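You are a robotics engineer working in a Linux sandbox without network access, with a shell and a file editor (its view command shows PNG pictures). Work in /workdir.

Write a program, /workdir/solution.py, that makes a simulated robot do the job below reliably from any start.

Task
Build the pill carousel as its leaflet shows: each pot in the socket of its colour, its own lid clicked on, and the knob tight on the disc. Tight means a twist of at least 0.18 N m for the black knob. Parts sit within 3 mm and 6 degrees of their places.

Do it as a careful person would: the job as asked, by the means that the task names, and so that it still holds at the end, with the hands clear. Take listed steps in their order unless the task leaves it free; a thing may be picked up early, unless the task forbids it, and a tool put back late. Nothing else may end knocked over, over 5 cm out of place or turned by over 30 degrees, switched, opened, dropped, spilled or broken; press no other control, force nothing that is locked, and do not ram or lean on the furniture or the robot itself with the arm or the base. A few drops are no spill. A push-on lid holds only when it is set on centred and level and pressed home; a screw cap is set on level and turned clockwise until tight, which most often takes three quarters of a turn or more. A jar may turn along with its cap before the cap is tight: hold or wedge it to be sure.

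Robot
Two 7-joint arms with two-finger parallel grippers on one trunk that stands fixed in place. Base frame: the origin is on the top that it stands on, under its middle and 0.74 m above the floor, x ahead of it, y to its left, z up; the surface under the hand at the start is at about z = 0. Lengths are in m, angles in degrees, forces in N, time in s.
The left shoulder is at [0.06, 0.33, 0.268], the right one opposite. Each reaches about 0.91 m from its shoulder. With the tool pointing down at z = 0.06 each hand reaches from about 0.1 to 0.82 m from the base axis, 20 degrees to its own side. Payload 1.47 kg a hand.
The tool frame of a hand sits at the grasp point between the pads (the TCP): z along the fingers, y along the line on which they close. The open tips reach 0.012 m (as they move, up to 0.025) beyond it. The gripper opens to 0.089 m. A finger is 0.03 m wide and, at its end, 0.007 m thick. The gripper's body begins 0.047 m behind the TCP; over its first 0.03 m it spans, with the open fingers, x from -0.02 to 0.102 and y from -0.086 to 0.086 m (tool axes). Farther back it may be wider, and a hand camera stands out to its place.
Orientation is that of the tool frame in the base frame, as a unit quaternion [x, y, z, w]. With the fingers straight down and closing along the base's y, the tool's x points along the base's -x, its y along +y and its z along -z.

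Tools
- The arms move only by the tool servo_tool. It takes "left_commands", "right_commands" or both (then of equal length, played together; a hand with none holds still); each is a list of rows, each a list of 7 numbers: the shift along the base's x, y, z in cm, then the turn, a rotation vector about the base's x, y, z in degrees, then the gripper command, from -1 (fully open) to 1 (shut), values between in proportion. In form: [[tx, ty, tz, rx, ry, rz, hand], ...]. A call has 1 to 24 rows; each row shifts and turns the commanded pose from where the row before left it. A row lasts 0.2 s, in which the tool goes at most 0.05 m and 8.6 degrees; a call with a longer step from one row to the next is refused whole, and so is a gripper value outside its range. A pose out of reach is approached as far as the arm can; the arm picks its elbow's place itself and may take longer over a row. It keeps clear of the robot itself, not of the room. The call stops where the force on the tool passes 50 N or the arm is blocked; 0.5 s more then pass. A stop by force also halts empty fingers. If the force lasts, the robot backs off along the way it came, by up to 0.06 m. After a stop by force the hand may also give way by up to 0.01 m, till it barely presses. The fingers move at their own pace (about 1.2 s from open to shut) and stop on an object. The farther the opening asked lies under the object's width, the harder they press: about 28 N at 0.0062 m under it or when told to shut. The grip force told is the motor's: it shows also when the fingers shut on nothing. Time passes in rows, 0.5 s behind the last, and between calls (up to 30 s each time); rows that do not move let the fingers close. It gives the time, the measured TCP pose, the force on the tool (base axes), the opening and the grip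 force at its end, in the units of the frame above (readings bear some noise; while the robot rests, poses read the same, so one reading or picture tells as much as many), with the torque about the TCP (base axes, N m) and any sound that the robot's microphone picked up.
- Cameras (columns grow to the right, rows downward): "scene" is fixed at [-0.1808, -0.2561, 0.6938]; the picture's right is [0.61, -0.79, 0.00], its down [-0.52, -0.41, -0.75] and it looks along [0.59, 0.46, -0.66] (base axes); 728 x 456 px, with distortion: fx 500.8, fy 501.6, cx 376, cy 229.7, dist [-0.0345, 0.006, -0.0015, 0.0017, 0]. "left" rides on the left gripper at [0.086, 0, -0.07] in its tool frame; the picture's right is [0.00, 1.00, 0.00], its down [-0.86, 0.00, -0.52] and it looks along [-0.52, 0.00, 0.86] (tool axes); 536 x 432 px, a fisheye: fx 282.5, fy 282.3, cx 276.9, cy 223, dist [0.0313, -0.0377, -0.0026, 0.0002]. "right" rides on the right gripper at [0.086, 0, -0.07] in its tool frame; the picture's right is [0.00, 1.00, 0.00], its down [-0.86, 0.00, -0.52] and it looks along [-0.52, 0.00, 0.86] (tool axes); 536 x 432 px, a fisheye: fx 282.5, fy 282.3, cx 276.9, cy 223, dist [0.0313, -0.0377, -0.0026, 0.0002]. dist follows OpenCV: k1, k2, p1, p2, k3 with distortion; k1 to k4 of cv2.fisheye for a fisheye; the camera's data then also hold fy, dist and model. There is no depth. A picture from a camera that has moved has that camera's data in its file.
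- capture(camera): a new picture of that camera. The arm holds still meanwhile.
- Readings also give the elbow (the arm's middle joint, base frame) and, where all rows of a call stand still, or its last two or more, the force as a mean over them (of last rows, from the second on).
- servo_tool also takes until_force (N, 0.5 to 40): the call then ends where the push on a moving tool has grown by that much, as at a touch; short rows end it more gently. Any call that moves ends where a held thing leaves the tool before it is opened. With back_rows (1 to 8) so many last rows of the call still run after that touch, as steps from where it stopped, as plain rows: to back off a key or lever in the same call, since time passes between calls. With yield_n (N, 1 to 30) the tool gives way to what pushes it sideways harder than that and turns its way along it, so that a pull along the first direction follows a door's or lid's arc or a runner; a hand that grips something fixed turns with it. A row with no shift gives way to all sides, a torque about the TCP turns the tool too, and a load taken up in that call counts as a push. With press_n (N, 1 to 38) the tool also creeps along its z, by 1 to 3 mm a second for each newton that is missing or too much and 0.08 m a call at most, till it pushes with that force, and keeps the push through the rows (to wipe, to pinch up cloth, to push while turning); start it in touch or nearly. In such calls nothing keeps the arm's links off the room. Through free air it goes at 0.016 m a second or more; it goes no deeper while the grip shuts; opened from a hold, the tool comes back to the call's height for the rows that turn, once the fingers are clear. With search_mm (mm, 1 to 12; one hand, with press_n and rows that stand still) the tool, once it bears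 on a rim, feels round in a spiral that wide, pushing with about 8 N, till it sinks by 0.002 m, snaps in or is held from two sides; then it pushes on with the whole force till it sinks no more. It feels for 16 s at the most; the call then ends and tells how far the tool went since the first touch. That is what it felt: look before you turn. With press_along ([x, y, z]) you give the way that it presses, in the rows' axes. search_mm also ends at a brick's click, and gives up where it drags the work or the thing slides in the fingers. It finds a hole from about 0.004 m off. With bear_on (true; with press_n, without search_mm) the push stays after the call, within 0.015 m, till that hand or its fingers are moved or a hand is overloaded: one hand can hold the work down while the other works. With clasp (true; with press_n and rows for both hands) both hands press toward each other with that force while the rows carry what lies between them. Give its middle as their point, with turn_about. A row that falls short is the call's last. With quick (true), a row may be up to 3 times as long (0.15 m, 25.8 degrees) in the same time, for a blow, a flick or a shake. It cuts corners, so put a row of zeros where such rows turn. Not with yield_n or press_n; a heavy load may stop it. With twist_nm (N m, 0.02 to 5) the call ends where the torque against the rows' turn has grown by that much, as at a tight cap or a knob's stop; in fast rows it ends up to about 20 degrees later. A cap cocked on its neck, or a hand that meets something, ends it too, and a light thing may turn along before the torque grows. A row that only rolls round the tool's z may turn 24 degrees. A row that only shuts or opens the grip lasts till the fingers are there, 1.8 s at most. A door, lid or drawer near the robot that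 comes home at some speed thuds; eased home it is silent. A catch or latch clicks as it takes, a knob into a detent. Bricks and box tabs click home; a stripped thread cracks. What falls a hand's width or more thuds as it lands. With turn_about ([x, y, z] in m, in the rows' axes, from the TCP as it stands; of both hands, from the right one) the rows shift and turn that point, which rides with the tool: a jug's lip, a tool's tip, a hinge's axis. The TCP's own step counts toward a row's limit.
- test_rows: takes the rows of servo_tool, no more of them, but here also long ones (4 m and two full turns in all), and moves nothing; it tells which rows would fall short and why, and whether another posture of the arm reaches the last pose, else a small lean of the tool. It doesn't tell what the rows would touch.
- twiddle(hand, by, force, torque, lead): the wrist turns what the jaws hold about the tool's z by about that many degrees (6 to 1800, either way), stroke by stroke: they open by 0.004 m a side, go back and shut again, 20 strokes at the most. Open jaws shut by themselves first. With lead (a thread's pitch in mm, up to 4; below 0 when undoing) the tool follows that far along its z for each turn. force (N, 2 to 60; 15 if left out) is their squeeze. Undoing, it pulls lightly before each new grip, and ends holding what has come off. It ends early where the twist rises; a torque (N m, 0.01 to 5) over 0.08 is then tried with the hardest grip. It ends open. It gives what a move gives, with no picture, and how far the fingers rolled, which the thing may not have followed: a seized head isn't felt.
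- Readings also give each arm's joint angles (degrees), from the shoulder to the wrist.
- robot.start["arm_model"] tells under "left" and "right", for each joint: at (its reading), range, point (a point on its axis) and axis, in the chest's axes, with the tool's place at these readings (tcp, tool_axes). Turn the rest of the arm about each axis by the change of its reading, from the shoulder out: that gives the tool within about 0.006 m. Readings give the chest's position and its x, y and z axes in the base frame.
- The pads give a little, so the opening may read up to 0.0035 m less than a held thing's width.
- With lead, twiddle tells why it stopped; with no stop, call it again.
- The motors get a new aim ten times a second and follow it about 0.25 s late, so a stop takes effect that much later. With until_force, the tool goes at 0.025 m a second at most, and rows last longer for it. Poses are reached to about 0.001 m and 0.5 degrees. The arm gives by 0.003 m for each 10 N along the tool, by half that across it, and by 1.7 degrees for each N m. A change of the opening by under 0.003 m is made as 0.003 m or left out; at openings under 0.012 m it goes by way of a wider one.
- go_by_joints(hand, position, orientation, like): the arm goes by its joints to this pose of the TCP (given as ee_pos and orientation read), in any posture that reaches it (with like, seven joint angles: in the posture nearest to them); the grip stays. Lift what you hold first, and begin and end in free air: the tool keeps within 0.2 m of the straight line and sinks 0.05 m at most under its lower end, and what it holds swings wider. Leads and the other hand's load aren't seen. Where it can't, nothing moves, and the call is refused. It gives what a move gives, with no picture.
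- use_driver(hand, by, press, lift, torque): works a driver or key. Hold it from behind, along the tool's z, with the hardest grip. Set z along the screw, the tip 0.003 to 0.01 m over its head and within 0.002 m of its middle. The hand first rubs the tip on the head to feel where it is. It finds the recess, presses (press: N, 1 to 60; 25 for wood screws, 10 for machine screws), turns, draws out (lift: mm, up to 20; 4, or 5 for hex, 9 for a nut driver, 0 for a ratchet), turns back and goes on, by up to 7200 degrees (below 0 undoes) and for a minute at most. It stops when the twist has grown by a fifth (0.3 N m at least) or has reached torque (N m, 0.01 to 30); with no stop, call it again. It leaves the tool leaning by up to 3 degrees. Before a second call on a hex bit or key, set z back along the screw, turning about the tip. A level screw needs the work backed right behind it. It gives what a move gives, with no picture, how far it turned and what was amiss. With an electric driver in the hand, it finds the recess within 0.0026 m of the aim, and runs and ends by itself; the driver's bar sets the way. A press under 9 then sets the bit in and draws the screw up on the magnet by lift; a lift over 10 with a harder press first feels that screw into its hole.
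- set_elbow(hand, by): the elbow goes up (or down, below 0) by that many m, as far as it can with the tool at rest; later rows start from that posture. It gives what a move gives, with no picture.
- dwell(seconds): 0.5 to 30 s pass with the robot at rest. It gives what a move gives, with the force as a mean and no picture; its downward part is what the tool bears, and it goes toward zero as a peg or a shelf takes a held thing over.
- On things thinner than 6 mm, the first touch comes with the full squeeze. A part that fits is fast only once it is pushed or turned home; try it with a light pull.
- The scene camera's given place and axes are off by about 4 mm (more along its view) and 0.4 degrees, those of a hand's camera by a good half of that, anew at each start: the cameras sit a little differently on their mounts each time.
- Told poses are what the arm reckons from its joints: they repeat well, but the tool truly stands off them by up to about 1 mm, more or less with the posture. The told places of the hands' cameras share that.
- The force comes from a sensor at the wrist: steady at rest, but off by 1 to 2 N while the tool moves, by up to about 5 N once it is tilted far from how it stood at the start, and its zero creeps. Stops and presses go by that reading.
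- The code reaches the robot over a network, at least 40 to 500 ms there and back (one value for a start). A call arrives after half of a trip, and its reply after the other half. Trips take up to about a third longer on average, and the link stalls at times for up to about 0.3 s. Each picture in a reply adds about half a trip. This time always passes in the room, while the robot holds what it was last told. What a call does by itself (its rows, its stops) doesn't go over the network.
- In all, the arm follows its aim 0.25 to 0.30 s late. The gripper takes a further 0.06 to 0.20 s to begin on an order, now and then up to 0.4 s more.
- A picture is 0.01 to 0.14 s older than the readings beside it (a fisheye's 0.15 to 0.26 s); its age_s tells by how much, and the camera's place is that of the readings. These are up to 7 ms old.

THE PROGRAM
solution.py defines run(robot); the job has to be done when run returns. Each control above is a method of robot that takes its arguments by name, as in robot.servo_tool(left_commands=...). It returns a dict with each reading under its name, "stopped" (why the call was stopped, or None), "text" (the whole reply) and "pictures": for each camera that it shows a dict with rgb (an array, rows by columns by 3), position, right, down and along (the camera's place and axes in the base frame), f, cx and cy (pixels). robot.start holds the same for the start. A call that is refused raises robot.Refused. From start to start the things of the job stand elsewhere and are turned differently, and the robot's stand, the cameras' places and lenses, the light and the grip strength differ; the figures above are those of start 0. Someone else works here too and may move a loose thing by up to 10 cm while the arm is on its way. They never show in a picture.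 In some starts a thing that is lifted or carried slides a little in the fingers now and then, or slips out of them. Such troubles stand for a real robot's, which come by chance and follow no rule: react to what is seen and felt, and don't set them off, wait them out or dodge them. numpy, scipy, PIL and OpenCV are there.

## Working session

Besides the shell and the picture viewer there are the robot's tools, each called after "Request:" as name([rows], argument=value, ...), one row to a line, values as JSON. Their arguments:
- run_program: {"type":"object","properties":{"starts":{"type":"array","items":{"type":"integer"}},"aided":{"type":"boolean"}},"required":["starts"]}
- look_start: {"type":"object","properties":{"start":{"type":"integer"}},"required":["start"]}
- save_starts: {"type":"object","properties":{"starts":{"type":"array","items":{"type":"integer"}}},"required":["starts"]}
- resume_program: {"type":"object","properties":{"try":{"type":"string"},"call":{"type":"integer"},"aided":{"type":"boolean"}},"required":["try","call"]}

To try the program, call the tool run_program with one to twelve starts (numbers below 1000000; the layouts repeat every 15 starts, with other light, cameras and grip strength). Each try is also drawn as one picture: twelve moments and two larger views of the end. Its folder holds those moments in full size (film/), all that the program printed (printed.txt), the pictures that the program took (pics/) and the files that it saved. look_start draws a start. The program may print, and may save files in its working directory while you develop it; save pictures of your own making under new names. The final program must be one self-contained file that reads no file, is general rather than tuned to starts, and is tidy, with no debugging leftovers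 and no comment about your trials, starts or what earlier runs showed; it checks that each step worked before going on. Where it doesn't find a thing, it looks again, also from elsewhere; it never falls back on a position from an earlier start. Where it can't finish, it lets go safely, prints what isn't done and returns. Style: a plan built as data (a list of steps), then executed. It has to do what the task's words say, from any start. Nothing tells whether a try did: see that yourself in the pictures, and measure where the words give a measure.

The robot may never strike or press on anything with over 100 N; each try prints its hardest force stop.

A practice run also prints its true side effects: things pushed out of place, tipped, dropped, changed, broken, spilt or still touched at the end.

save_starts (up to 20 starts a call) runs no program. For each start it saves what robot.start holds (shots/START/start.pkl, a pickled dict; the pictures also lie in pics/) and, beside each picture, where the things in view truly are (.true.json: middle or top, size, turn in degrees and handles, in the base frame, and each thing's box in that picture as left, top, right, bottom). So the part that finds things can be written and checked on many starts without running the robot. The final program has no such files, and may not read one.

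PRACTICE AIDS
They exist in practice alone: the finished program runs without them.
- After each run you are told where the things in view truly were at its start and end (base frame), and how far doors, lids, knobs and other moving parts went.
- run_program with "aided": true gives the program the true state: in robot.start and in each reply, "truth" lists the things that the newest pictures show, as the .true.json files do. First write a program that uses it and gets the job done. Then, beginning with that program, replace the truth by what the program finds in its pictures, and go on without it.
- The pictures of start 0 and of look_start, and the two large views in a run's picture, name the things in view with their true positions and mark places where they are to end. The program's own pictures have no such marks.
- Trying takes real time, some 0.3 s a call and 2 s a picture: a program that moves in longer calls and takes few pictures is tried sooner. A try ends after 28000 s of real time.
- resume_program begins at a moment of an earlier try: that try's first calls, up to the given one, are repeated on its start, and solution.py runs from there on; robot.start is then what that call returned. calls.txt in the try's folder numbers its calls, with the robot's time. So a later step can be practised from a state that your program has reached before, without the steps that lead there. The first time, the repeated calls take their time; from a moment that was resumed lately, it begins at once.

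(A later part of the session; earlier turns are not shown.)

View /workdir/v/scene_0.png

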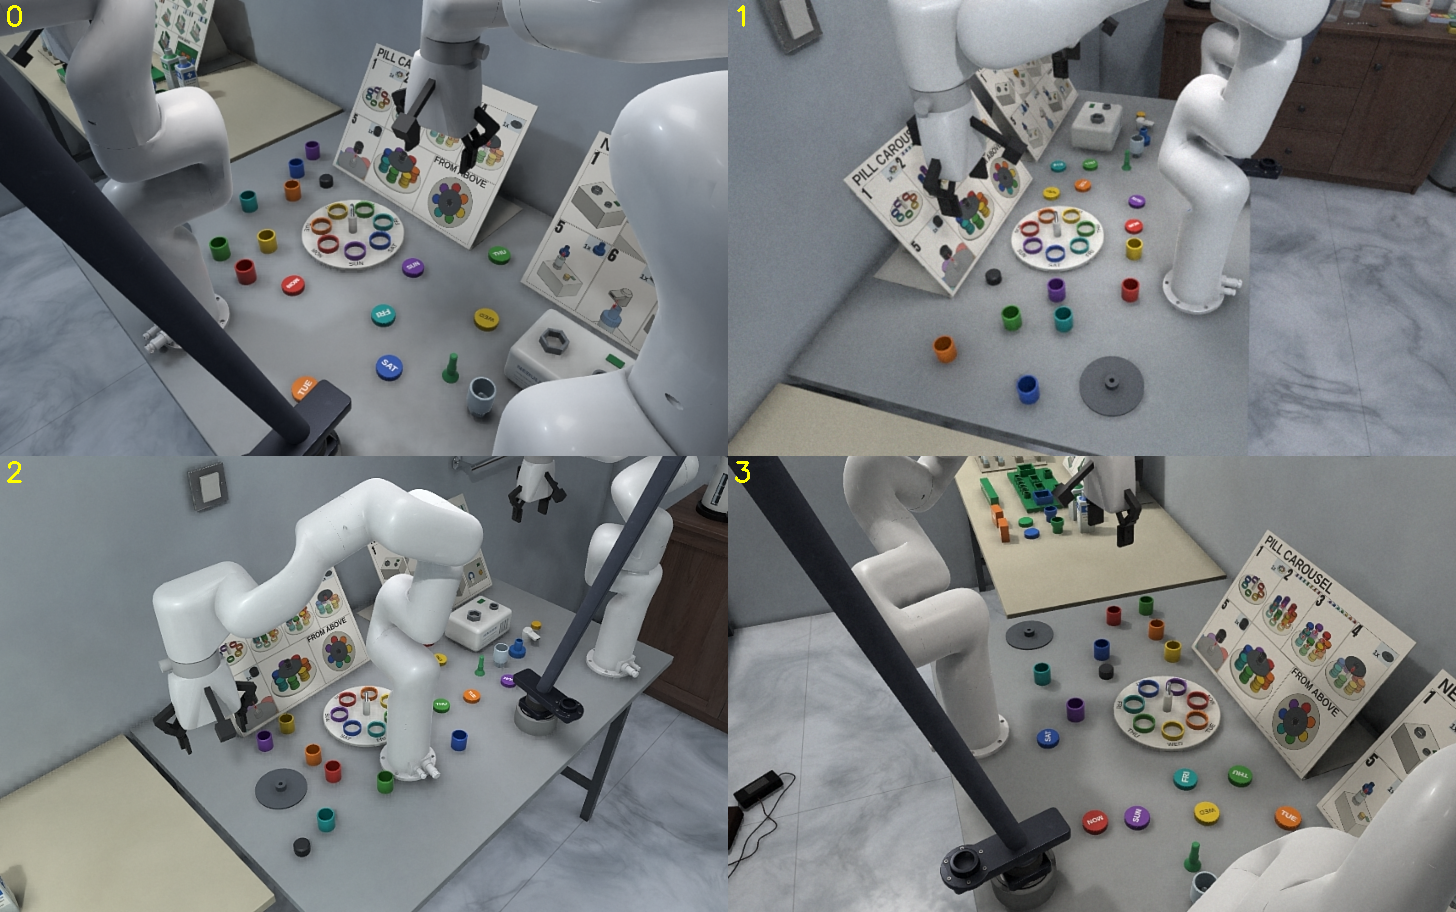

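View /workdir/v/scene_1.png

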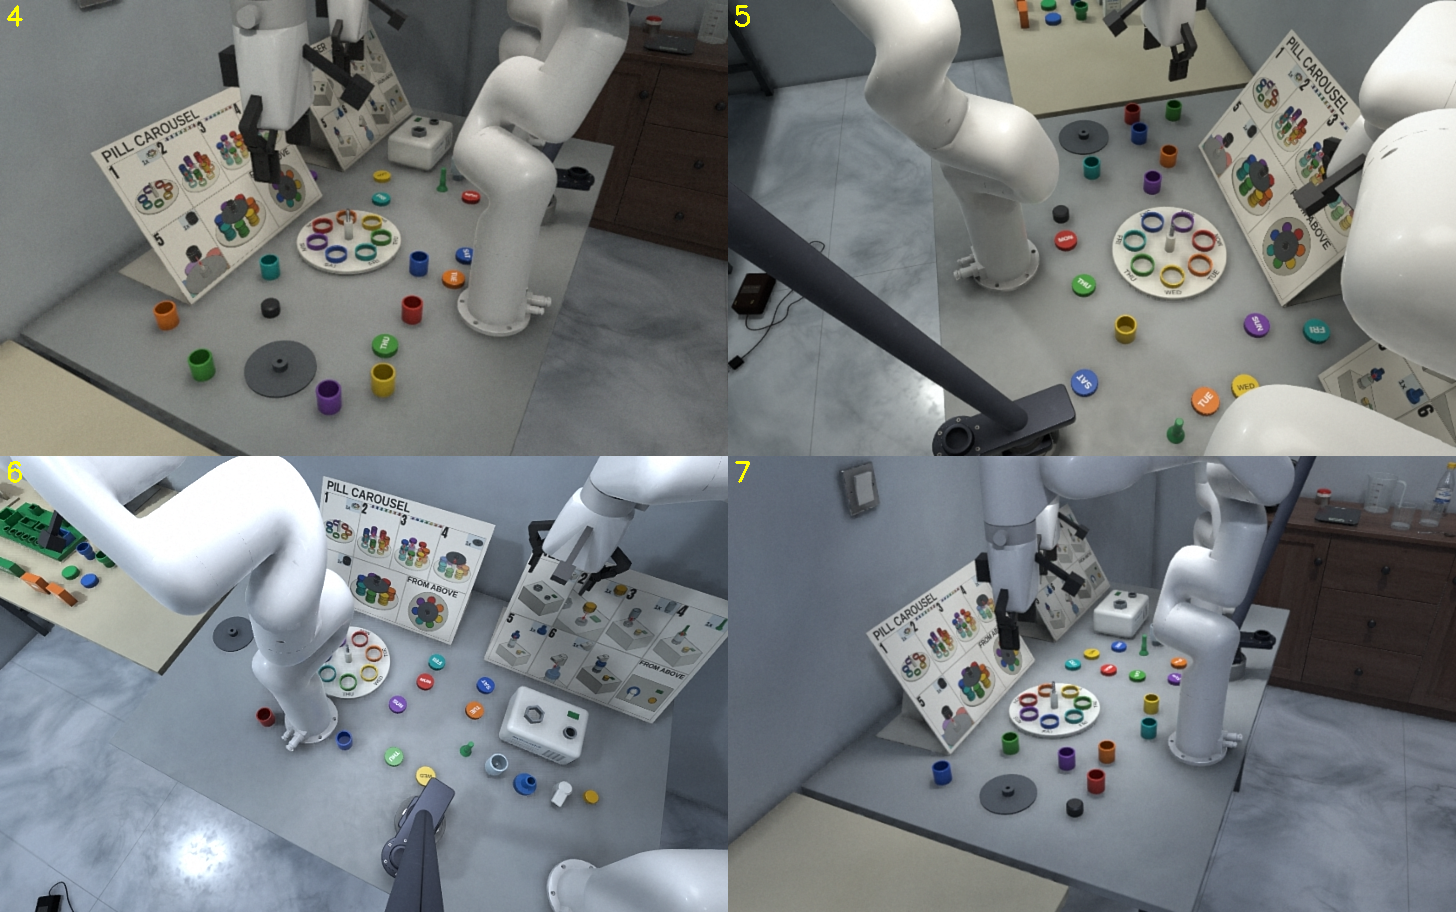

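View /workdir/v/scene_2.png

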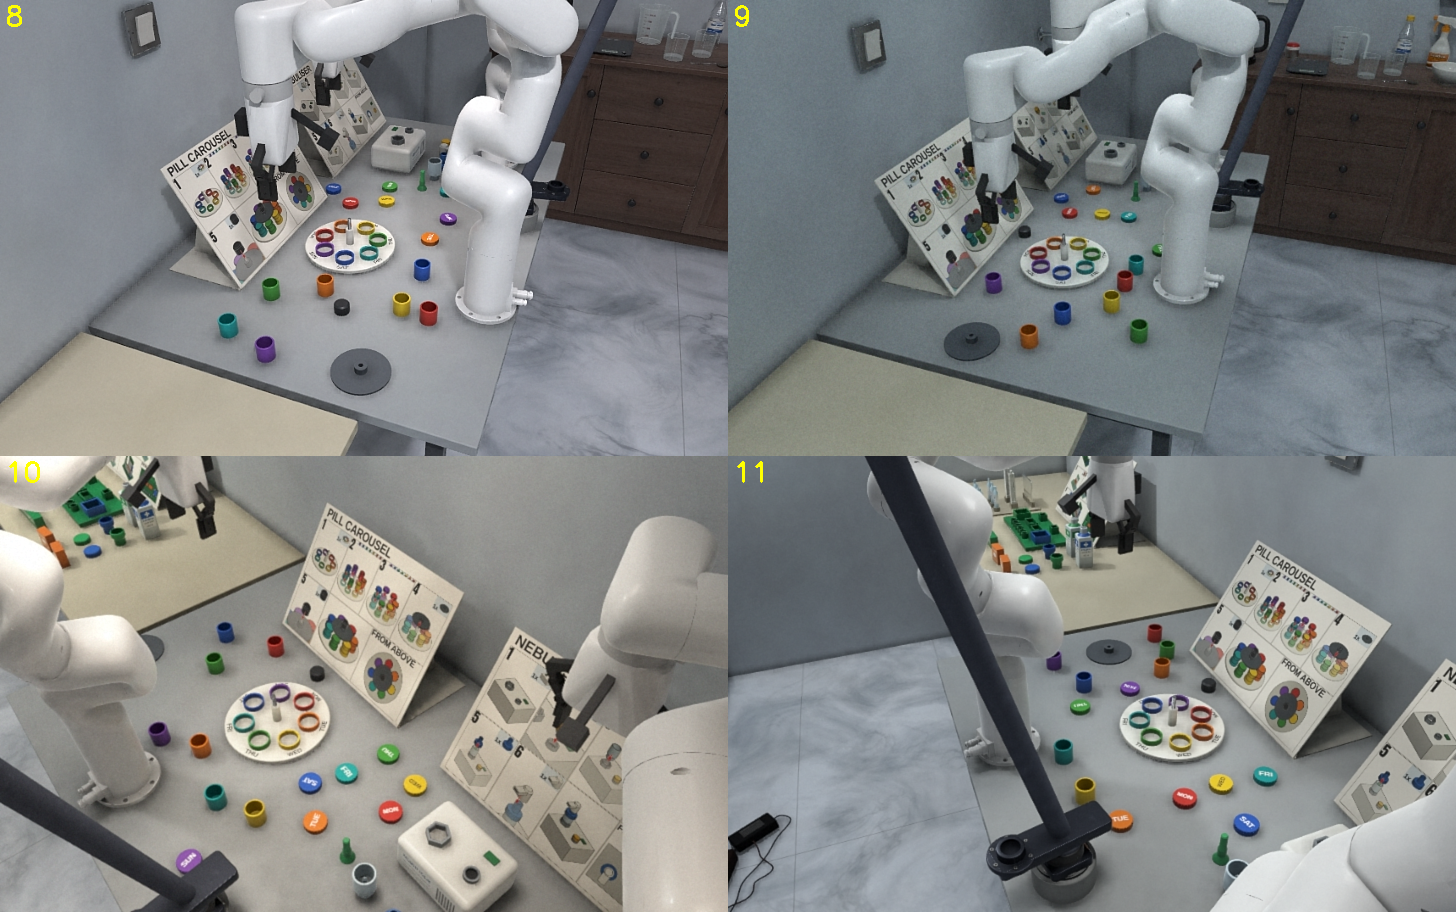

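View /workdir/v/scene_3.png

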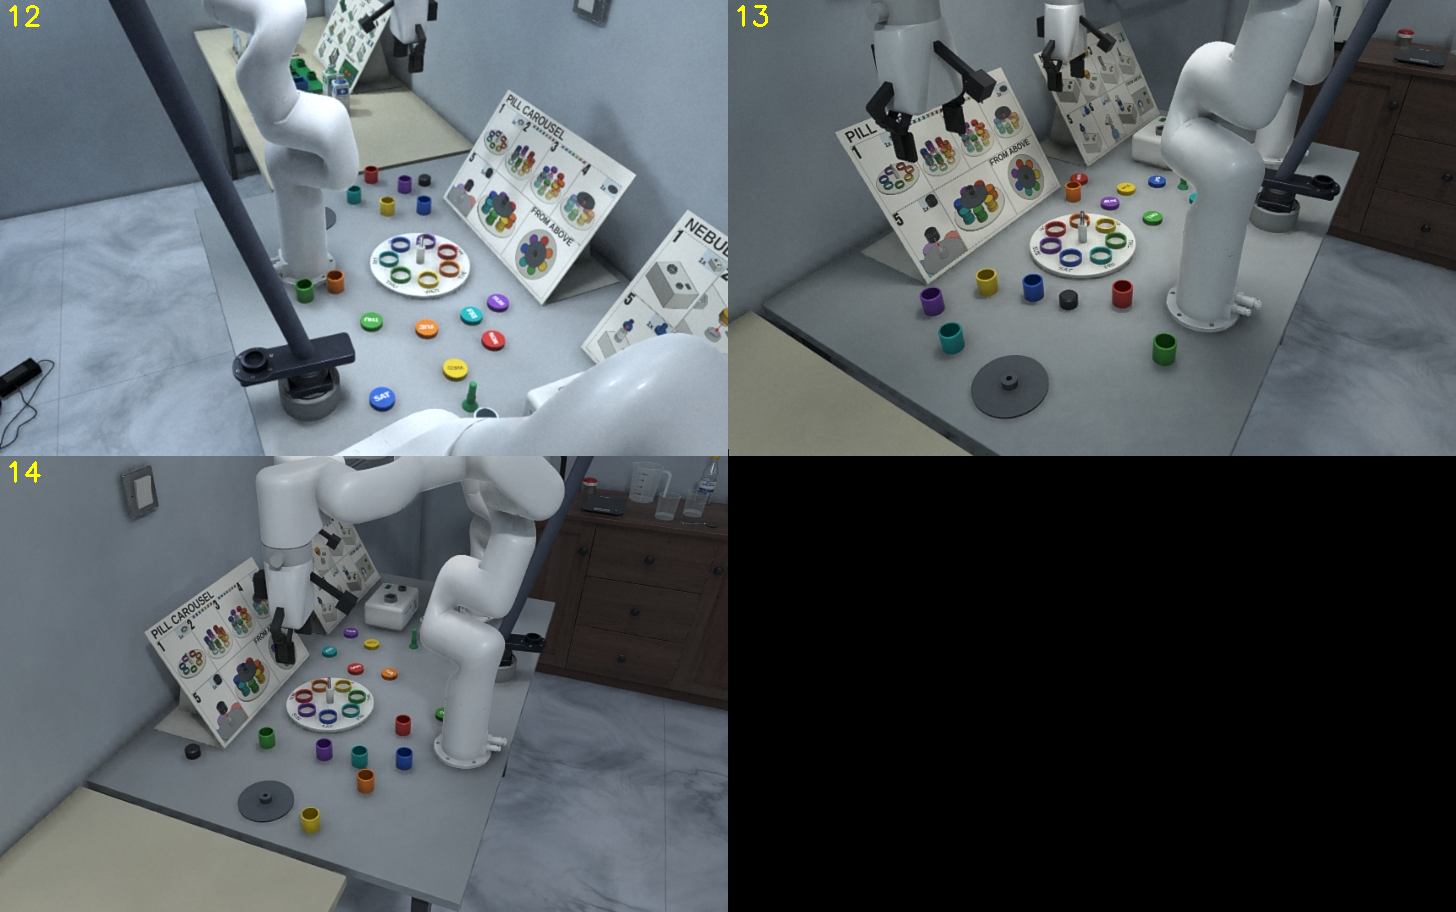

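Request:
look_start(start=13)

```text
t: 0.0
left_ee_pos: [0.4112, 0.5243, 0.326]
left_orientation: [0.001, 1.0, 0.0, 0.0]
left_contact_force: [0.0, 0.0, 0.0]
left_ft_torque: [0.0, 0.0, 0.0]
left_gripper_width: 0.0889
left_finger_force: 0.1
left_joint angles: [-51.1, -16.1, 19.0, 116.5, 5.3, 78.8, 146.2]
left_elbow: [0.052, 0.2929, 0.5631]
right_ee_pos: [0.4583, 0.066, 0.2663]
right_orientation: [0.0, 1.0, 0.0, 0.0]
right_contact_force: [0.0, 0.0, 0.0]
right_ft_torque: [0.0, 0.0, 0.0]
right_gripper_width: 0.0889
right_finger_force: 0.0
right_joint angles: [40.2, 16.9, 5.5, 89.2, -1.7, 73.9, -134.1]
right_elbow: [0.16, -0.2391, 0.5329]
chest position: [0.0001, 0.0, 0.2681]
chest axes: [[1.0, -0.0004, 0.0], [0.0004, 1.0, 0.0], [0.0, 0.0, 1.0]]
pictures: runs/002_start13/pics/000_scene.png, runs/002_start13/pics/000_right.png, runs/002_start13/pics/000_left.png
```

View /workdir/v/left_1.png

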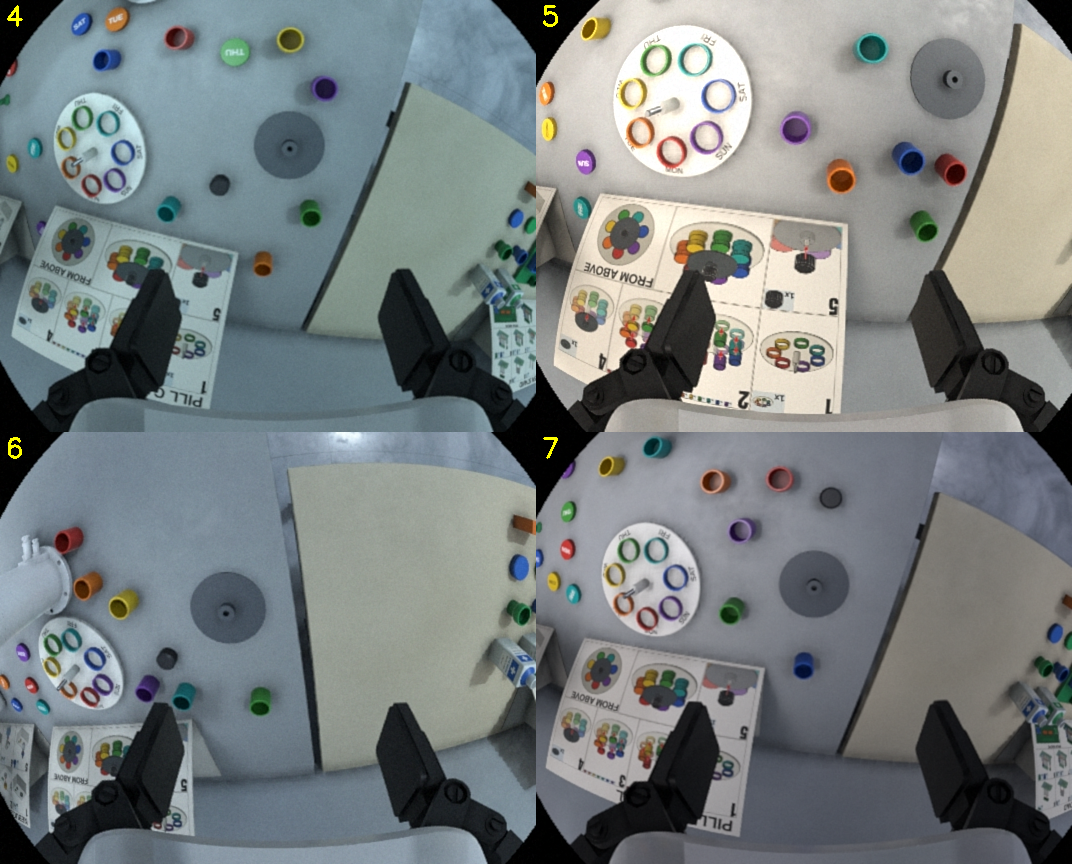

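```bash
cd /workdir; python3 -c "
import cv2,numpy as np
a=cv2.imread('runs/002_start13/pics/000_scene.png');print(a.shape)
cv2.imwrite('v/a.png',cv2.resize(a,None,fx=2,fy=2,interpolation=cv2.INTER_CUBIC))
a=cv2.imread('shots/3/pics/000_scene.png')
cv2.imwrite('v/b.png',cv2.resize(a[60:330,450:700],None,fx=4,fy=4,interpolation=cv2.INTER_CUBIC))
"
```

```text
(456, 728, 3)
```

View /workdir/v/a.png

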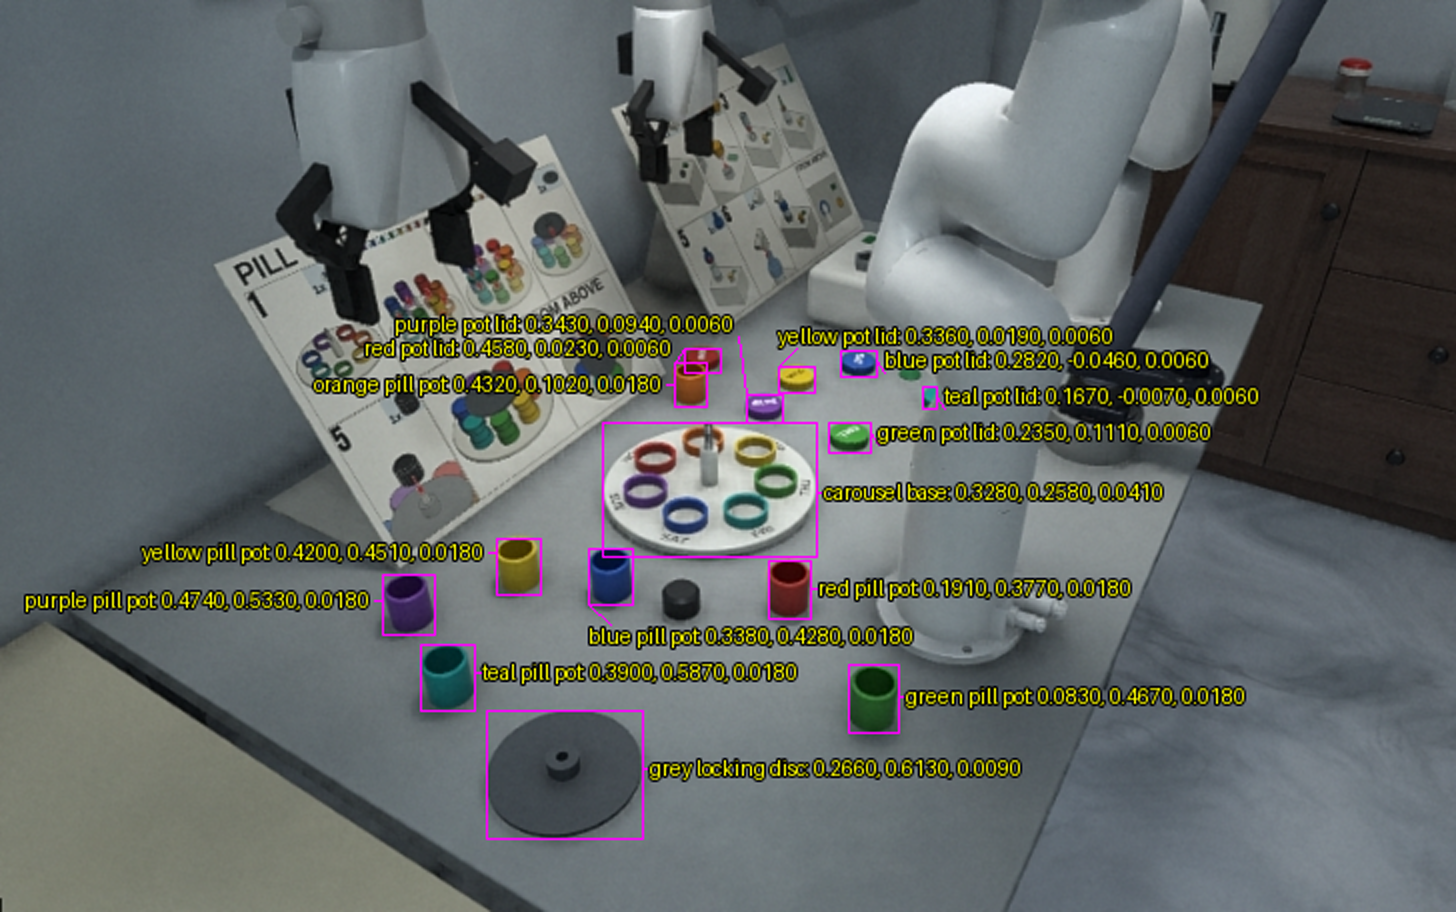

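View /workdir/v/b.png

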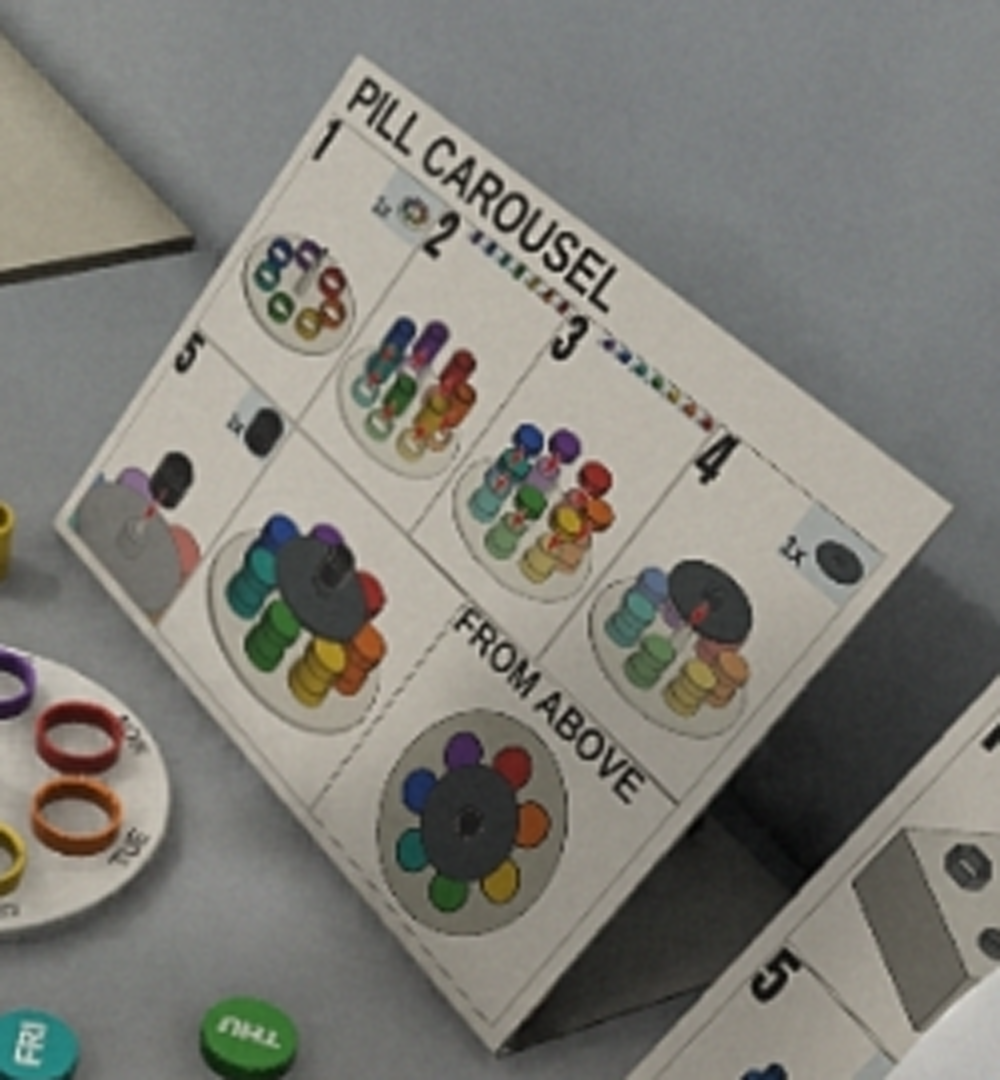

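```bash
cd /workdir; mkdir -p dev; cat > dev/xlib.py <<'EOF'
import numpy as np, time, pickle, cv2
from scipy.spatial.transform import Rotation as Rot
def down(yaw, tilt=0.0):
    return Rot.from_euler('z', yaw, degrees=True) * Rot.from_quat([0,1,0,0]) * Rot.from_euler('y', tilt, degrees=True)
class X:
    def __init__(s, robot):
        s.r=robot; s.st=robot.start; s.g={'left':-1.0,'right':-1.0}; s.n=0
    def pose(s,h):
        return np.array(s.st[h+'_ee_pos']), Rot.from_quat(s.st[h+'_orientation'])
    def rows(s,h,p,R,step=0.04,rstep=8):
        p0,R0=s.pose(h)
        d=np.array(p)-p0; rv=(R*R0.inv()).as_rotvec(degrees=True) if R is not None else np.zeros(3)
        n=max(1,int(np.ceil(max(np.linalg.norm(d)/step,np.linalg.norm(rv)/rstep))))
        return [[*(d/n*100),*(rv/n),s.g[h]] for _ in range(n)]
    def servo(s,h,rows,**k):
        rows=[[float(v) for v in r] for r in rows]
        for i in range(0,len(rows),24):
            t=time.time()
            s.st=s.r.servo_tool(**{h+'_commands':rows[i:i+24]},**k)
            print('servo',h,len(rows),k,'t',s.st['t'],'pos',s.st[h+'_ee_pos'],'F',s.st[h+'_contact_force'],'T',s.st[h+'_ft_torque'],'w',s.st[h+'_gripper_width'],s.st[h+'_finger_force'],'stop',s.st['stopped'],'pics',list(s.st.get('pictures',{})),'real %.1f'%(time.time()-t))
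            if s.st['stopped']: break
        return s.st
    def go(s,h,p,R=None,step=0.04,**k):
        return s.servo(h,s.rows(h,p,R,step),**k)
    def grip(s,h,g):
        s.g[h]=g
        return s.servo(h,[[0,0,0,0,0,0,g]])
    def snap(s,cam,name):
        r=s.r.capture(camera=cam)
        p=dict(r['pictures'][cam]); 
        pickle.dump({'pic':p,'st':{k:v for k,v in r.items() if k!='pictures'}},open(name+'.pkl','wb'))
        return r
    def truth(s,r=None):
        r=r or s.r.start
        return {t['name']:t for t in r['truth']}
EOF
cat dev/xlib.py - > solution.py <<'EOF'
def run(robot):
    x=X(robot)
    print([k for k in dir(robot) if not k.startswith('_')])
    print(robot.start['truth'][:2])
    T=x.truth(); b=np.array(T['carousel base']['centre'])
    r=x.go('left',[b[0],b[1],0.25],down(0)); print(r['text']); print(r.keys())
    r=x.snap('left','a1'); print(r['text'])
    x.go('left',[b[0]+0.02,b[1],0.15],down(0)); x.snap('left','a2')
    x.go('left',[b[0],b[1],0.115],down(0)); x.snap('left','a3')
    x.go('left',[b[0],b[1],0.15],down(0))
    r=x.grip('left',1.0); print(r['text']); x.snap('left','a4')
    r=x.go('left',[b[0],b[1],0.09],down(0),until_force=2); print(r['text'])
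    x.go('left',[b[0],b[1],0.15],down(0))
    r=robot.test_rows(left_commands=[[-25,7,-10,0,0,0,1]]); print(r)
    r=robot.test_rows(left_commands=[[-17,7,-10,0,0,0,1]]); print(r)
    r=robot.test_rows(left_commands=[[-10,7,-10,0,0,0,1]]); print(r)
    p=[0.27,0.47,0.15]
    x.go('left',p,down(0)); x.grip('left',-1); x.snap('left','a5')
    x.go('left',[0.27,0.45,0.07],down(0)); x.snap('left','a6')
    x.go('left',[0.266,0.613,0.07],down(0)); x.snap('left','a7')
    x.go('left',[0.25,0.53,0.07],down(0))
    for g in (-1,-0.5,0,0.25,0.5,1):
        x.grip('left',g)
        x.go('left',[0.18,0.53,0.035],down(0))
        x.go('left',[0.18,0.53,0.0],down(0),step=0.002,until_force=2)
        x.go('left',[0.18,0.53,0.04],down(0))
        x.snap('left','g%d'%(g*100))
EOF
```

```text
(no output)
```

Request:
run_program(starts=[13], aided=true)

```text
start 13: the program ran to its end; ended at 70 s after 52 calls; force stops 0; side effects: none; picture: runs/003_start13/film.png
truly, at the start (base frame, m): carousel base middle [0.328, 0.258, 0.041], turned -96.0 degrees; red pill pot middle [0.191, 0.377, 0.018], turned 132.0 degrees; orange pill pot middle [0.432, 0.102, 0.018], turned 91.0 degrees; yellow pill pot middle [0.42, 0.451, 0.018], turned -10.0 degrees; green pill pot middle [0.083, 0.467, 0.018], turned 146.0 degrees; teal pill pot middle [0.39, 0.587, 0.018], turned 109.0 degrees; blue pill pot middle [0.338, 0.428, 0.018], turned 87.0 degrees; purple pill pot middle [0.474, 0.533, 0.018], turned 149.0 degrees; grey locking disc middle [0.266, 0.613, 0.009], turned 128.0 degrees; red pot lid middle [0.458, 0.023, 0.006], turned -65.0 degrees; orange pot lid middle [0.132, 0.094, 0.006], turned 144.0 degrees; yellow pot lid middle [0.336, 0.019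, 0.006], turned -107.0 degrees; green pot lid middle [0.235, 0.111, 0.006], turned -111.0 degrees; teal pot lid middle [0.167, -0.007, 0.006], turned -83.0 degrees; blue pot lid middle [0.282, -0.046, 0.006], turned 102.0 degrees; purple pot lid middle [0.343, 0.094, 0.006], turned -144.0 degrees
truly, at the end (base frame, m): carousel base middle [0.328, 0.258, 0.041], turned -96.0 degrees; red pill pot middle [0.191, 0.377, 0.018], turned 132.0 degrees; orange pill pot middle [0.432, 0.102, 0.018], turned 91.0 degrees; yellow pill pot middle [0.42, 0.451, 0.018], turned -10.0 degrees; green pill pot middle [0.083, 0.467, 0.018], turned 146.0 degrees; teal pill pot middle [0.39, 0.587, 0.018], turned 109.0 degrees; blue pill pot middle [0.338, 0.428, 0.018], turned 87.0 degrees; purple pill pot middle [0.474, 0.533, 0.018], turned 149.0 degrees; grey locking disc middle [0.266, 0.613, 0.009], turned 128.0 degrees; red pot lid middle [0.458, 0.023, 0.006], turned -65.0 degrees; orange pot lid middle [0.132, 0.094, 0.006], turned 144.0 degrees; yellow pot lid middle [0.336, 0.019, 0.006], turned -107.0 degrees; green pot lid middle [0.235, 0.111, 0.006], turned -111.0 degrees; teal pot lid middle [0.167, -0.007, 0.006], turned -83.0 degrees; blue pot lid middle [0.282, -0.046, 0.006], turned 102.0 degrees; purple pot lid middle [0.343, 0.094, 0.006], turned -144.0 degrees
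il_force': 2} t 49.0 pos [0.1803, 0.5305, 0.0239] F [0.0, 0.2, 0.4] T [-0.04, 0.05, 0.0] w 0.0447 0.2 stop stopped in row 8 (left hand): the force on the tool changed by as much as was asked; the commanded pose now lies on the row's line, as far along as the tool got pics [] real 3.4
servo left 1 {} t 50.1 pos [0.1803, 0.53, 0.0393] F [0.1, -0.3, 0.2] T [0.05, 0.01, -0.01] w 0.0447 0.0 stop None pics [] real 1.8
servo left 1 {} t 51.9 pos [0.1802, 0.5302, 0.0402] F [0.0, -0.3, 0.5] T [0.05, 0.01, 0.0] w 0.0335 0.0 stop None pics [] real 2.0
servo left 1 {} t 53.0 pos [0.1793, 0.53, 0.0349] F [0.0, -0.3, 0.5] T [0.06, 0.0, 0.0] w 0.0335 0.1 stop None pics [] real 1.4
servo left 18 {'until_force': 2} t 55.2 pos [0.1797, 0.5304, 0.0249] F [-0.4, -0.5, 1.3] T [0.07, -0.04, 0.0] w 0.0335 0.1 stop stopped in row 7 (left hand): the force on the tool changed by as much as was asked; the commanded pose now lies on the row's line, as far along as the tool got pics [] real 3.2
servo left 1 {} t 56.3 pos [0.1796, 0.5297, 0.04] F [0.3, -0.4, 0.7] T [0.06, 0.05, 0.0] w 0.0335 0.1 stop None pics [] real 1.8
servo left 1 {} t 58.2 pos [0.1797, 0.5297, 0.0398] F [0.0, -0.3, 0.4] T [0.04, 0.01, 0.0] w 0.0216 0.0 stop None pics [] real 2.3
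servo left 1 {} t 59.3 pos [0.1799, 0.5299, 0.035] F [-0.4, -0.2, 0.6] T [0.03, -0.05, 0.0] w 0.0216 0.1 stop None pics [] real 2.0
servo left 18 {'until_force': 2} t 61.5 pos [0.1803, 0.5305, 0.0256] F [-0.1, -0.2, 0.8] T [0.03, -0.05, 0.0] w 0.0216 0.0 stop stopped in row 7 (left hand): the force on the tool changed by as much as was asked; the commanded pose now lies on the row's line, as far along as the tool got pics [] real 4.4
servo left 1 {} t 62.6 pos [0.1798, 0.5293, 0.0395] F [0.0, 0.1, 0.2] T [-0.01, 0.0, 0.0] w 0.0216 0.2 stop None pics [] real 2.3
servo left 1 {} t 64.8 pos [0.1798, 0.5293, 0.0394] F [0.0, 0.1, 0.2] T [-0.02, 0.0, 0.0] w 0.0 22.8 stop None pics [] real 3.2
servo left 1 {} t 65.8 pos [0.1804, 0.5303, 0.0353] F [-0.6, -0.3, 0.4] T [0.05, -0.09, 0.0] w 0.0 22.9 stop None pics [] real 1.9
servo left 18 {'until_force': 2} t 68.1 pos [0.1797, 0.5301, 0.0247] F [-0.2, -0.2, 0.8] T [0.04, -0.01, 0.0] w 0.0 22.5 stop stopped in row 7 (left hand): the force on the tool changed by as much as was asked; the commanded pose now lies on the row's line, as far along as the tool got pics [] real 3.9
servo left 1 {} t 69.1 pos [0.1801, 0.5296, 0.0393] F [0.0, -0.2, 0.3] T [0.02, 0.0, 0.0] w 0.0 23.1 stop None pics [] real 2.4
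```

```bash
cd /workdir/runs/003_start13; ls . pics film; cut -c1-420 printed.txt | head -150 | grep -v '^right_\|^chest'; head -20 calls.txt | cut -c1-200
```

```text
.:
a1.pkl
a2.pkl
a3.pkl
a4.pkl
a5.pkl
a6.pkl
a7.pkl
calls.txt
film
film.png
g-100.pkl
g-50.pkl
g0.pkl
g100.pkl
g25.pkl
g50.pkl
pics
printed.txt
solution.py

film:
00_0s.png
01_6s.png
02_14s.png
03_22s.png
04_27s.png
05_36s.png
06_42s.png
07_49s.png
08_55s.png
09_62s.png
10_68s.png
11_70s.png

pics:
000_left.json
000_left.png
000_right.json
000_right.png
000_scene.json
000_scene.png
002_left.json
002_left.png
004_left.json
004_left.png
007_left.json
007_left.png
010_left.json
010_left.png
020_left.json
020_left.png
022_left.json
022_left.png
024_left.json
024_left.png
032_left.json
032_left.png
038_left.json
038_left.png
044_left.json
044_left.png
050_left.json
050_left.png
056_left.json
056_left.png
062_left.json
062_left.png
['Refused', 'start']
[{'name': 'carousel base', 'centre': [0.328, 0.258, 0.041], 'size': [0.212, 0.212, 0.082], 'yaw': -96.0, 'tilt': 0, 'foot_top_z': [0.0, 0.082]}, {'name': 'red pill pot', 'centre': [0.191, 0.377, 0.018], 'size': [0.036, 0.036, 0.036], 'yaw': 132.0, 'tilt': 0, 'foot_top_z': [0.0, 0.036]}]
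servo left 8 {} t 2.5 pos [0.3275, 0.2576, 0.2495] F [-0.2, 0.0, 0.2] T [0.0, -0.02, 0.0] w 0.0889 0.1 stop None pics [] real 3.7
t: 2.5
left_ee_pos: [0.3275, 0.2576, 0.2495]
left_orientation: [0.001, 1.0, 0.001, 0.0]
left_contact_force: [-0.2, 0.0, 0.2]
left_ft_torque: [0.0, -0.02, 0.0]
left_gripper_width: 0.0889
left_finger_force: 0.1
left_joint angles: [-35.0, -52.9, 37.3, 145.8, 29.1, 81.8, 165.0]
left_elbow: [-0.0919, 0.184, 0.4779]
left joints allow a turn about the tool's z of: [360.0, -20.0]
dict_keys(['stopped', 'text', 't', 'left_ee_pos', 'left_orientation', 'left_contact_force', 'left_ft_torque', 'left_gripper_width', 'left_finger_force', 'left_joint angles', 'left_elbow', 'right_ee_pos', 'right_orientation', 'right_contact_force', 'right_ft_torque', 'right_gripper_width', 'right_finger_force', 'right_joint angles', 'right_elbow', "left joints allow a turn about the tool's z of", 'chest position', 'ch
taken
servo left 3 {} t 4.3 pos [0.3478, 0.2583, 0.1499] F [0.1, 0.0, 0.4] T [-0.01, 0.02, 0.0] w 0.0889 0.1 stop None pics [] real 2.0
servo left 2 {} t 6.1 pos [0.328, 0.2584, 0.115] F [0.2, -0.4, 0.5] T [0.06, 0.02, 0.0] w 0.0889 0.1 stop None pics [] real 2.0
servo left 1 {} t 7.6 pos [0.3282, 0.2576, 0.1504] F [0.1, 0.0, 0.2] T [-0.01, 0.02, 0.0] w 0.0889 0.1 stop None pics [] real 1.5
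servo left 1 {} t 10.2 pos [0.3281, 0.2578, 0.1503] F [0.3, -0.2, 0.0] T [0.02, 0.05, 0.0] w 0.0 22.0 stop None pics [] real 3.8
t: 10.2
left_ee_pos: [0.3281, 0.2578, 0.1503]
left_orientation: [0.001, 1.0, 0.0, 0.003]
left_contact_force: [0.3, -0.2, 0.0]
left_mean force: [0.29, 0.02, 0.04]
left_ft_torque: [0.02, 0.05, 0.0]
left_gripper_width: 0.0
left_finger_force: 22.0
left_joint angles: [-33.1, -48.1, 47.1, 158.5, 37.4, 63.9, 164.1]
left_elbow: [-0.0821, 0.192, 0.4898]
left joints allow a turn about the tool's z of: [360.0, -20.0]
servo left 2 {'until_force': 2} t 13.8 pos [0.3283, 0.2574, 0.1061] F [0.0, 0.2, 1.1] T [-0.01, -0.05, 0.0] w 0.0 22.0 stop stopped in row 2 (left hand): the force on the tool changed by as much as was asked; the commanded pose now lies on the row's line, as far along as the tool got pics [] real 4.9
t: 13.8
left_ee_pos: [0.3283, 0.2574, 0.1061]
left_orientation: [0.001, 1.0, 0.0, 0.003]
left_contact_force: [0.0, 0.2, 1.1]
left_ft_torque: [-0.01, -0.05, 0.0]
left_gripper_width: 0.0
left_finger_force: 22.0
left_joint angles: [-34.1, -41.7, 53.7, 162.1, 41.7, 53.7, 163.5]
left_elbow: [-0.0591, 0.199, 0.5069]
left joints allow a turn about the tool's z of: [360.0, -20.0]
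stopped in row 2 (left hand): the force on the tool changed by as much as was asked; the commanded pose now lies on the row's line, as far along as the tool got
servo left 2 {} t 15.0 pos [0.3274, 0.2585, 0.15] F [-0.2, 0.2, 0.2] T [-0.02, -0.03, 0.01] w 0.0 22.3 stop None pics [] real 2.8
{'stopped': None, 'text': "left hand would fall short: row 1 (row 1: the arm would meet the robot's body; short by 0.194 m and 0.0 degrees; no clear posture reaches the last pose from here)", 'left hand would fall short': "row 1 (row 1: the arm would meet the robot's body; short by 0.194 m and 0.0 degrees; no clear posture reaches the last pose from here)", 'truth': [{'name': 'carousel base', 'centre': [0.328, 0.258,
{'stopped': None, 'text': "left hand would fall short: row 1 (row 1: the arm would meet the robot's body; short by 0.126 m and 0.0 degrees; no clear posture reaches the last pose from here)", 'left hand would fall short': "row 1 (row 1: the arm would meet the robot's body; short by 0.126 m and 0.0 degrees; no clear posture reaches the last pose from here)", 'truth': [{'name': 'carousel base', 'centre': [0.328, 0.258,
{'stopped': None, 'text': "left hand would fall short: row 1 (row 1: the arm would meet the robot's body; short by 0.059 m and 0.0 degrees; no clear posture reaches the last pose from here; it does with the tool turned by [-11.0, 11.0, 0.0] degrees about the base axes)", 'left hand would fall short': "row 1 (row 1: the arm would meet the robot's body; short by 0.059 m and 0.0 degrees; no clear posture reaches the las
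servo left 6 {} t 18.8 pos [0.2714, 0.469, 0.1501] F [0.0, -0.1, 0.2] T [0.02, -0.01, 0.01] w 0.0 22.1 stop None pics [] real 4.1
servo left 1 {} t 21.8 pos [0.271, 0.4701, 0.15] F [0.1, 0.0, 0.4] T [-0.01, 0.0, 0.0] w 0.0889 0.1 stop None pics [] real 3.5
servo left 3 {} t 23.8 pos [0.2699, 0.4493, 0.0699] F [-0.1, -0.3, 0.4] T [0.04, -0.01, 0.0] w 0.0889 0.0 stop None pics [] real 2.5
servo left 5 {} t 26.8 pos [0.2658, 0.6126, 0.0704] F [-0.3, -0.2, -0.1] T [0.02, -0.05, 0.0] w 0.0889 0.0 stop None pics [] real 3.4
servo left 3 {} t 29.6 pos [0.2498, 0.531, 0.0696] F [0.1, 0.3, 0.2] T [-0.05, 0.01, 0.0] w 0.0889 0.1 stop None pics [] real 3.6
servo left 1 {} t 30.8 pos [0.2499, 0.5308, 0.0696] F [0.0, 0.2, 0.2] T [-0.02, 0.0, 0.0] w 0.0889 0.0 stop None pics [] real 1.3
servo left 2 {} t 32.0 pos [0.18, 0.5298, 0.0352] F [0.3, -0.5, 0.6] T [0.08, 0.04, 0.0] w 0.0889 0.1 stop None pics [] real 1.8
servo left 18 {'until_force': 2} t 35.6 pos [0.1801, 0.5299, 0.0127] F [-0.3, 0.0, 1.4] T [-0.05, 0.04, -0.03] w 0.0889 0.4 stop stopped in row 13 (left hand): the force on the tool changed by as much as was asked; the commanded pose now lies on the row's line, as far along as the tool got pics [] real 5.1
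servo left 1 {} t 36.6 pos [0.1801, 0.5296, 0.0401] F [0.0, 0.2, 0.6] T [-0.02, -0.01, 0.0] w 0.0889 0.0 stop None pics [] real 1.8
servo left 1 {} t 38.5 pos [0.18, 0.5294, 0.0397] F [0.1, -0.4, 0.4] T [0.06, 0.02, 0.0] w 0.0668 0.2 stop None pics [] real 2.0
servo left 1 {} t 39.6 pos [0.1798, 0.5306, 0.0348] F [0.2, 0.5, 0.3] T [-0.07, 0.04, -0.01] w 0.0668 0.0 stop None pics [] real 1.9
servo left 18 {'until_force': 2} t 42.5 pos [0.18, 0.5308, 0.0196] F [-0.1, 0.3, 1.2] T [-0.01, 0.0, 0.01] w 0.0668 0.9 stop stopped in row 10 (left hand): the force on the tool changed by as much as was asked; the commanded pose now lies on the row's line, as far along as the tool got pics [] real 3.8
servo left 1 {} t 43.5 pos [0.1798, 0.5291, 0.04] F [0.0, -0.1, 0.3] T [0.02, 0.01, 0.0] w 0.0668 0.3 stop None pics [] real 2.3
servo left 1 {} t 45.4 pos [0.1798, 0.5291, 0.0397] F [0.0, 0.1, 0.0] T [-0.01, 0.01, 0.0] w 0.0447 0.0 stop None pics [] real 2.1
servo left 1 {} t 46.4 pos [0.1802, 0.5306, 0.036] F [0.0, -0.5, 0.4] T [0.07, 0.01, 0.0] w 0.0447 0.0 stop None pics [] real 1.5
servo left 19 {'until_force': 2} t 49.0 pos [0.1803, 0.5305, 0.0239] F [0.0, 0.2, 0.4] T [-0.04, 0.05, 0.0] w 0.0447 0.2 stop stopped in row 8 (left hand): the force on the tool changed by as much as was asked; the commanded pose now lies on the row's line, as far along as the tool got pics [] real 3.4
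servo left 1 {} t 50.1 pos [0.1803, 0.53, 0.0393] F [0.1, -0.3, 0.2] T [0.05, 0.01, -0.01] w 0.0447 0.0 stop None pics [] real 1.8
servo left 1 {} t 51.9 pos [0.1802, 0.5302, 0.0402] F [0.0, -0.3, 0.5] T [0.05, 0.01, 0.0] w 0.0335 0.0 stop None pics [] real 2.0
servo left 1 {} t 53.0 pos [0.1793, 0.53, 0.0349] F [0.0, -0.3, 0.5] T [0.06, 0.0, 0.0] w 0.0335 0.1 stop None pics [] real 1.4
servo left 18 {'until_force': 2} t 55.2 pos [0.1797, 0.5304, 0.0249] F [-0.4, -0.5, 1.3] T [0.07, -0.04, 0.0] w 0.0335 0.1 stop stopped in row 7 (left hand): the force on the tool changed by as much as was asked; the commanded pose now lies on the row's line, as far along as the tool got pics [] real 3.2
servo left 1 {} t 56.3 pos [0.1796, 0.5297, 0.04] F [0.3, -0.4, 0.7] T [0.06, 0.05, 0.0] w 0.0335 0.1 stop None pics [] real 1.8
servo left 1 {} t 58.2 pos [0.1797, 0.5297, 0.0398] F [0.0, -0.3, 0.4] T [0.04, 0.01, 0.0] w 0.0216 0.0 stop None pics [] real 2.3
servo left 1 {} t 59.3 pos [0.1799, 0.5299, 0.035] F [-0.4, -0.2, 0.6] T [0.03, -0.05, 0.0] w 0.0216 0.1 stop None pics [] real 2.0
servo left 18 {'until_force': 2} t 61.5 pos [0.1803, 0.5305, 0.0256] F [-0.1, -0.2, 0.8] T [0.03, -0.05, 0.0] w 0.0216 0.0 stop stopped in row 7 (left hand): the force on the tool changed by as much as was asked; the commanded pose now lies on the row's line, as far along as the tool got pics [] real 4.4
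servo left 1 {} t 62.6 pos [0.1798, 0.5293, 0.0395] F [0.0, 0.1, 0.2] T [-0.01, 0.0, 0.0] w 0.0216 0.2 stop None pics [] real 2.3
servo left 1 {} t 64.8 pos [0.1798, 0.5293, 0.0394] F [0.0, 0.1, 0.2] T [-0.02, 0.0, 0.0] w 0.0 22.8 stop None pics [] real 3.2
servo left 1 {} t 65.8 pos [0.1804, 0.5303, 0.0353] F [-0.6, -0.3, 0.4] T [0.05, -0.09, 0.0] w 0.0 22.9 stop None pics [] real 1.9
servo left 18 {'until_force': 2} t 68.1 pos [0.1797, 0.5301, 0.0247] F [-0.2, -0.2, 0.8] T [0.04, -0.01, 0.0] w 0.0 22.5 stop stopped in row 7 (left hand): the force on the tool changed by as much as was asked; the commanded pose now lies on the row's line, as far along as the tool got pics [] real 3.9
servo left 1 {} t 69.1 pos [0.1801, 0.5296, 0.0393] F [0.0, -0.2, 0.3] T [0.02, 0.0, 0.0] w 0.0 23.1 stop None pics [] real 2.4
1 2.5 s servo_tool
2 2.7 s capture
3 4.3 s servo_tool
4 4.6 s capture
5 6.1 s servo_tool
6 6.4 s capture
7 7.6 s servo_tool
8 10.2 s servo_tool
9 10.6 s capture
10 13.8 s servo_tool
11 15.0 s servo_tool
12 15.3 s test_rows
13 15.7 s test_rows
14 15.9 s test_rows
15 18.8 s servo_tool
16 21.8 s servo_tool
17 22.1 s capture
18 23.8 s servo_tool
19 24.1 s capture
20 26.8 s servo_tool
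```

```bash
cd /workdir; cat > dev/mont.py <<'EOF'
import sys,cv2,numpy as np
# usage: mont.py out scale ncol files...
out,scale,nc=sys.argv[1],float(sys.argv[2]),int(sys.argv[3])
ims=[]
for f in sys.argv[4:]:
    im=cv2.imread(f); im=cv2.resize(im,None,fx=scale,fy=scale,interpolation=cv2.INTER_CUBIC if scale>1 else cv2.INTER_AREA)
    cv2.putText(im,f.split('/')[-1][:-4],(4,14),0,0.5,(0,255,255),1); ims.append(im)
h=max(i.shape[0] for i in ims); w=max(i.shape[1] for i in ims)
ims=[cv2.copyMakeBorder(i,0,h-i.shape[0],0,w-i.shape[1],0) for i in ims]
while len(ims)%nc: ims.append(ims[0]*0)
cv2.imwrite(out,np.vstack([np.hstack(ims[i:i+nc]) for i in range(0,len(ims),nc)]))
EOF
P=runs/003_start13/pics; python3 dev/mont.py v/a.png 1.3 2 $P/004_left.png $P/010_left.png $P/022_left.png $P/024_left.png; ls $P
```

```text
000_left.json
000_left.png
000_right.json
000_right.png
000_scene.json
000_scene.png
002_left.json
002_left.png
004_left.json
004_left.png
007_left.json
007_left.png
010_left.json
010_left.png
020_left.json
020_left.png
022_left.json
022_left.png
024_left.json
024_left.png
032_left.json
032_left.png
038_left.json
038_left.png
044_left.json
044_left.png
050_left.json
050_left.png
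056_left.json
056_left.png
062_left.json
062_left.png
```

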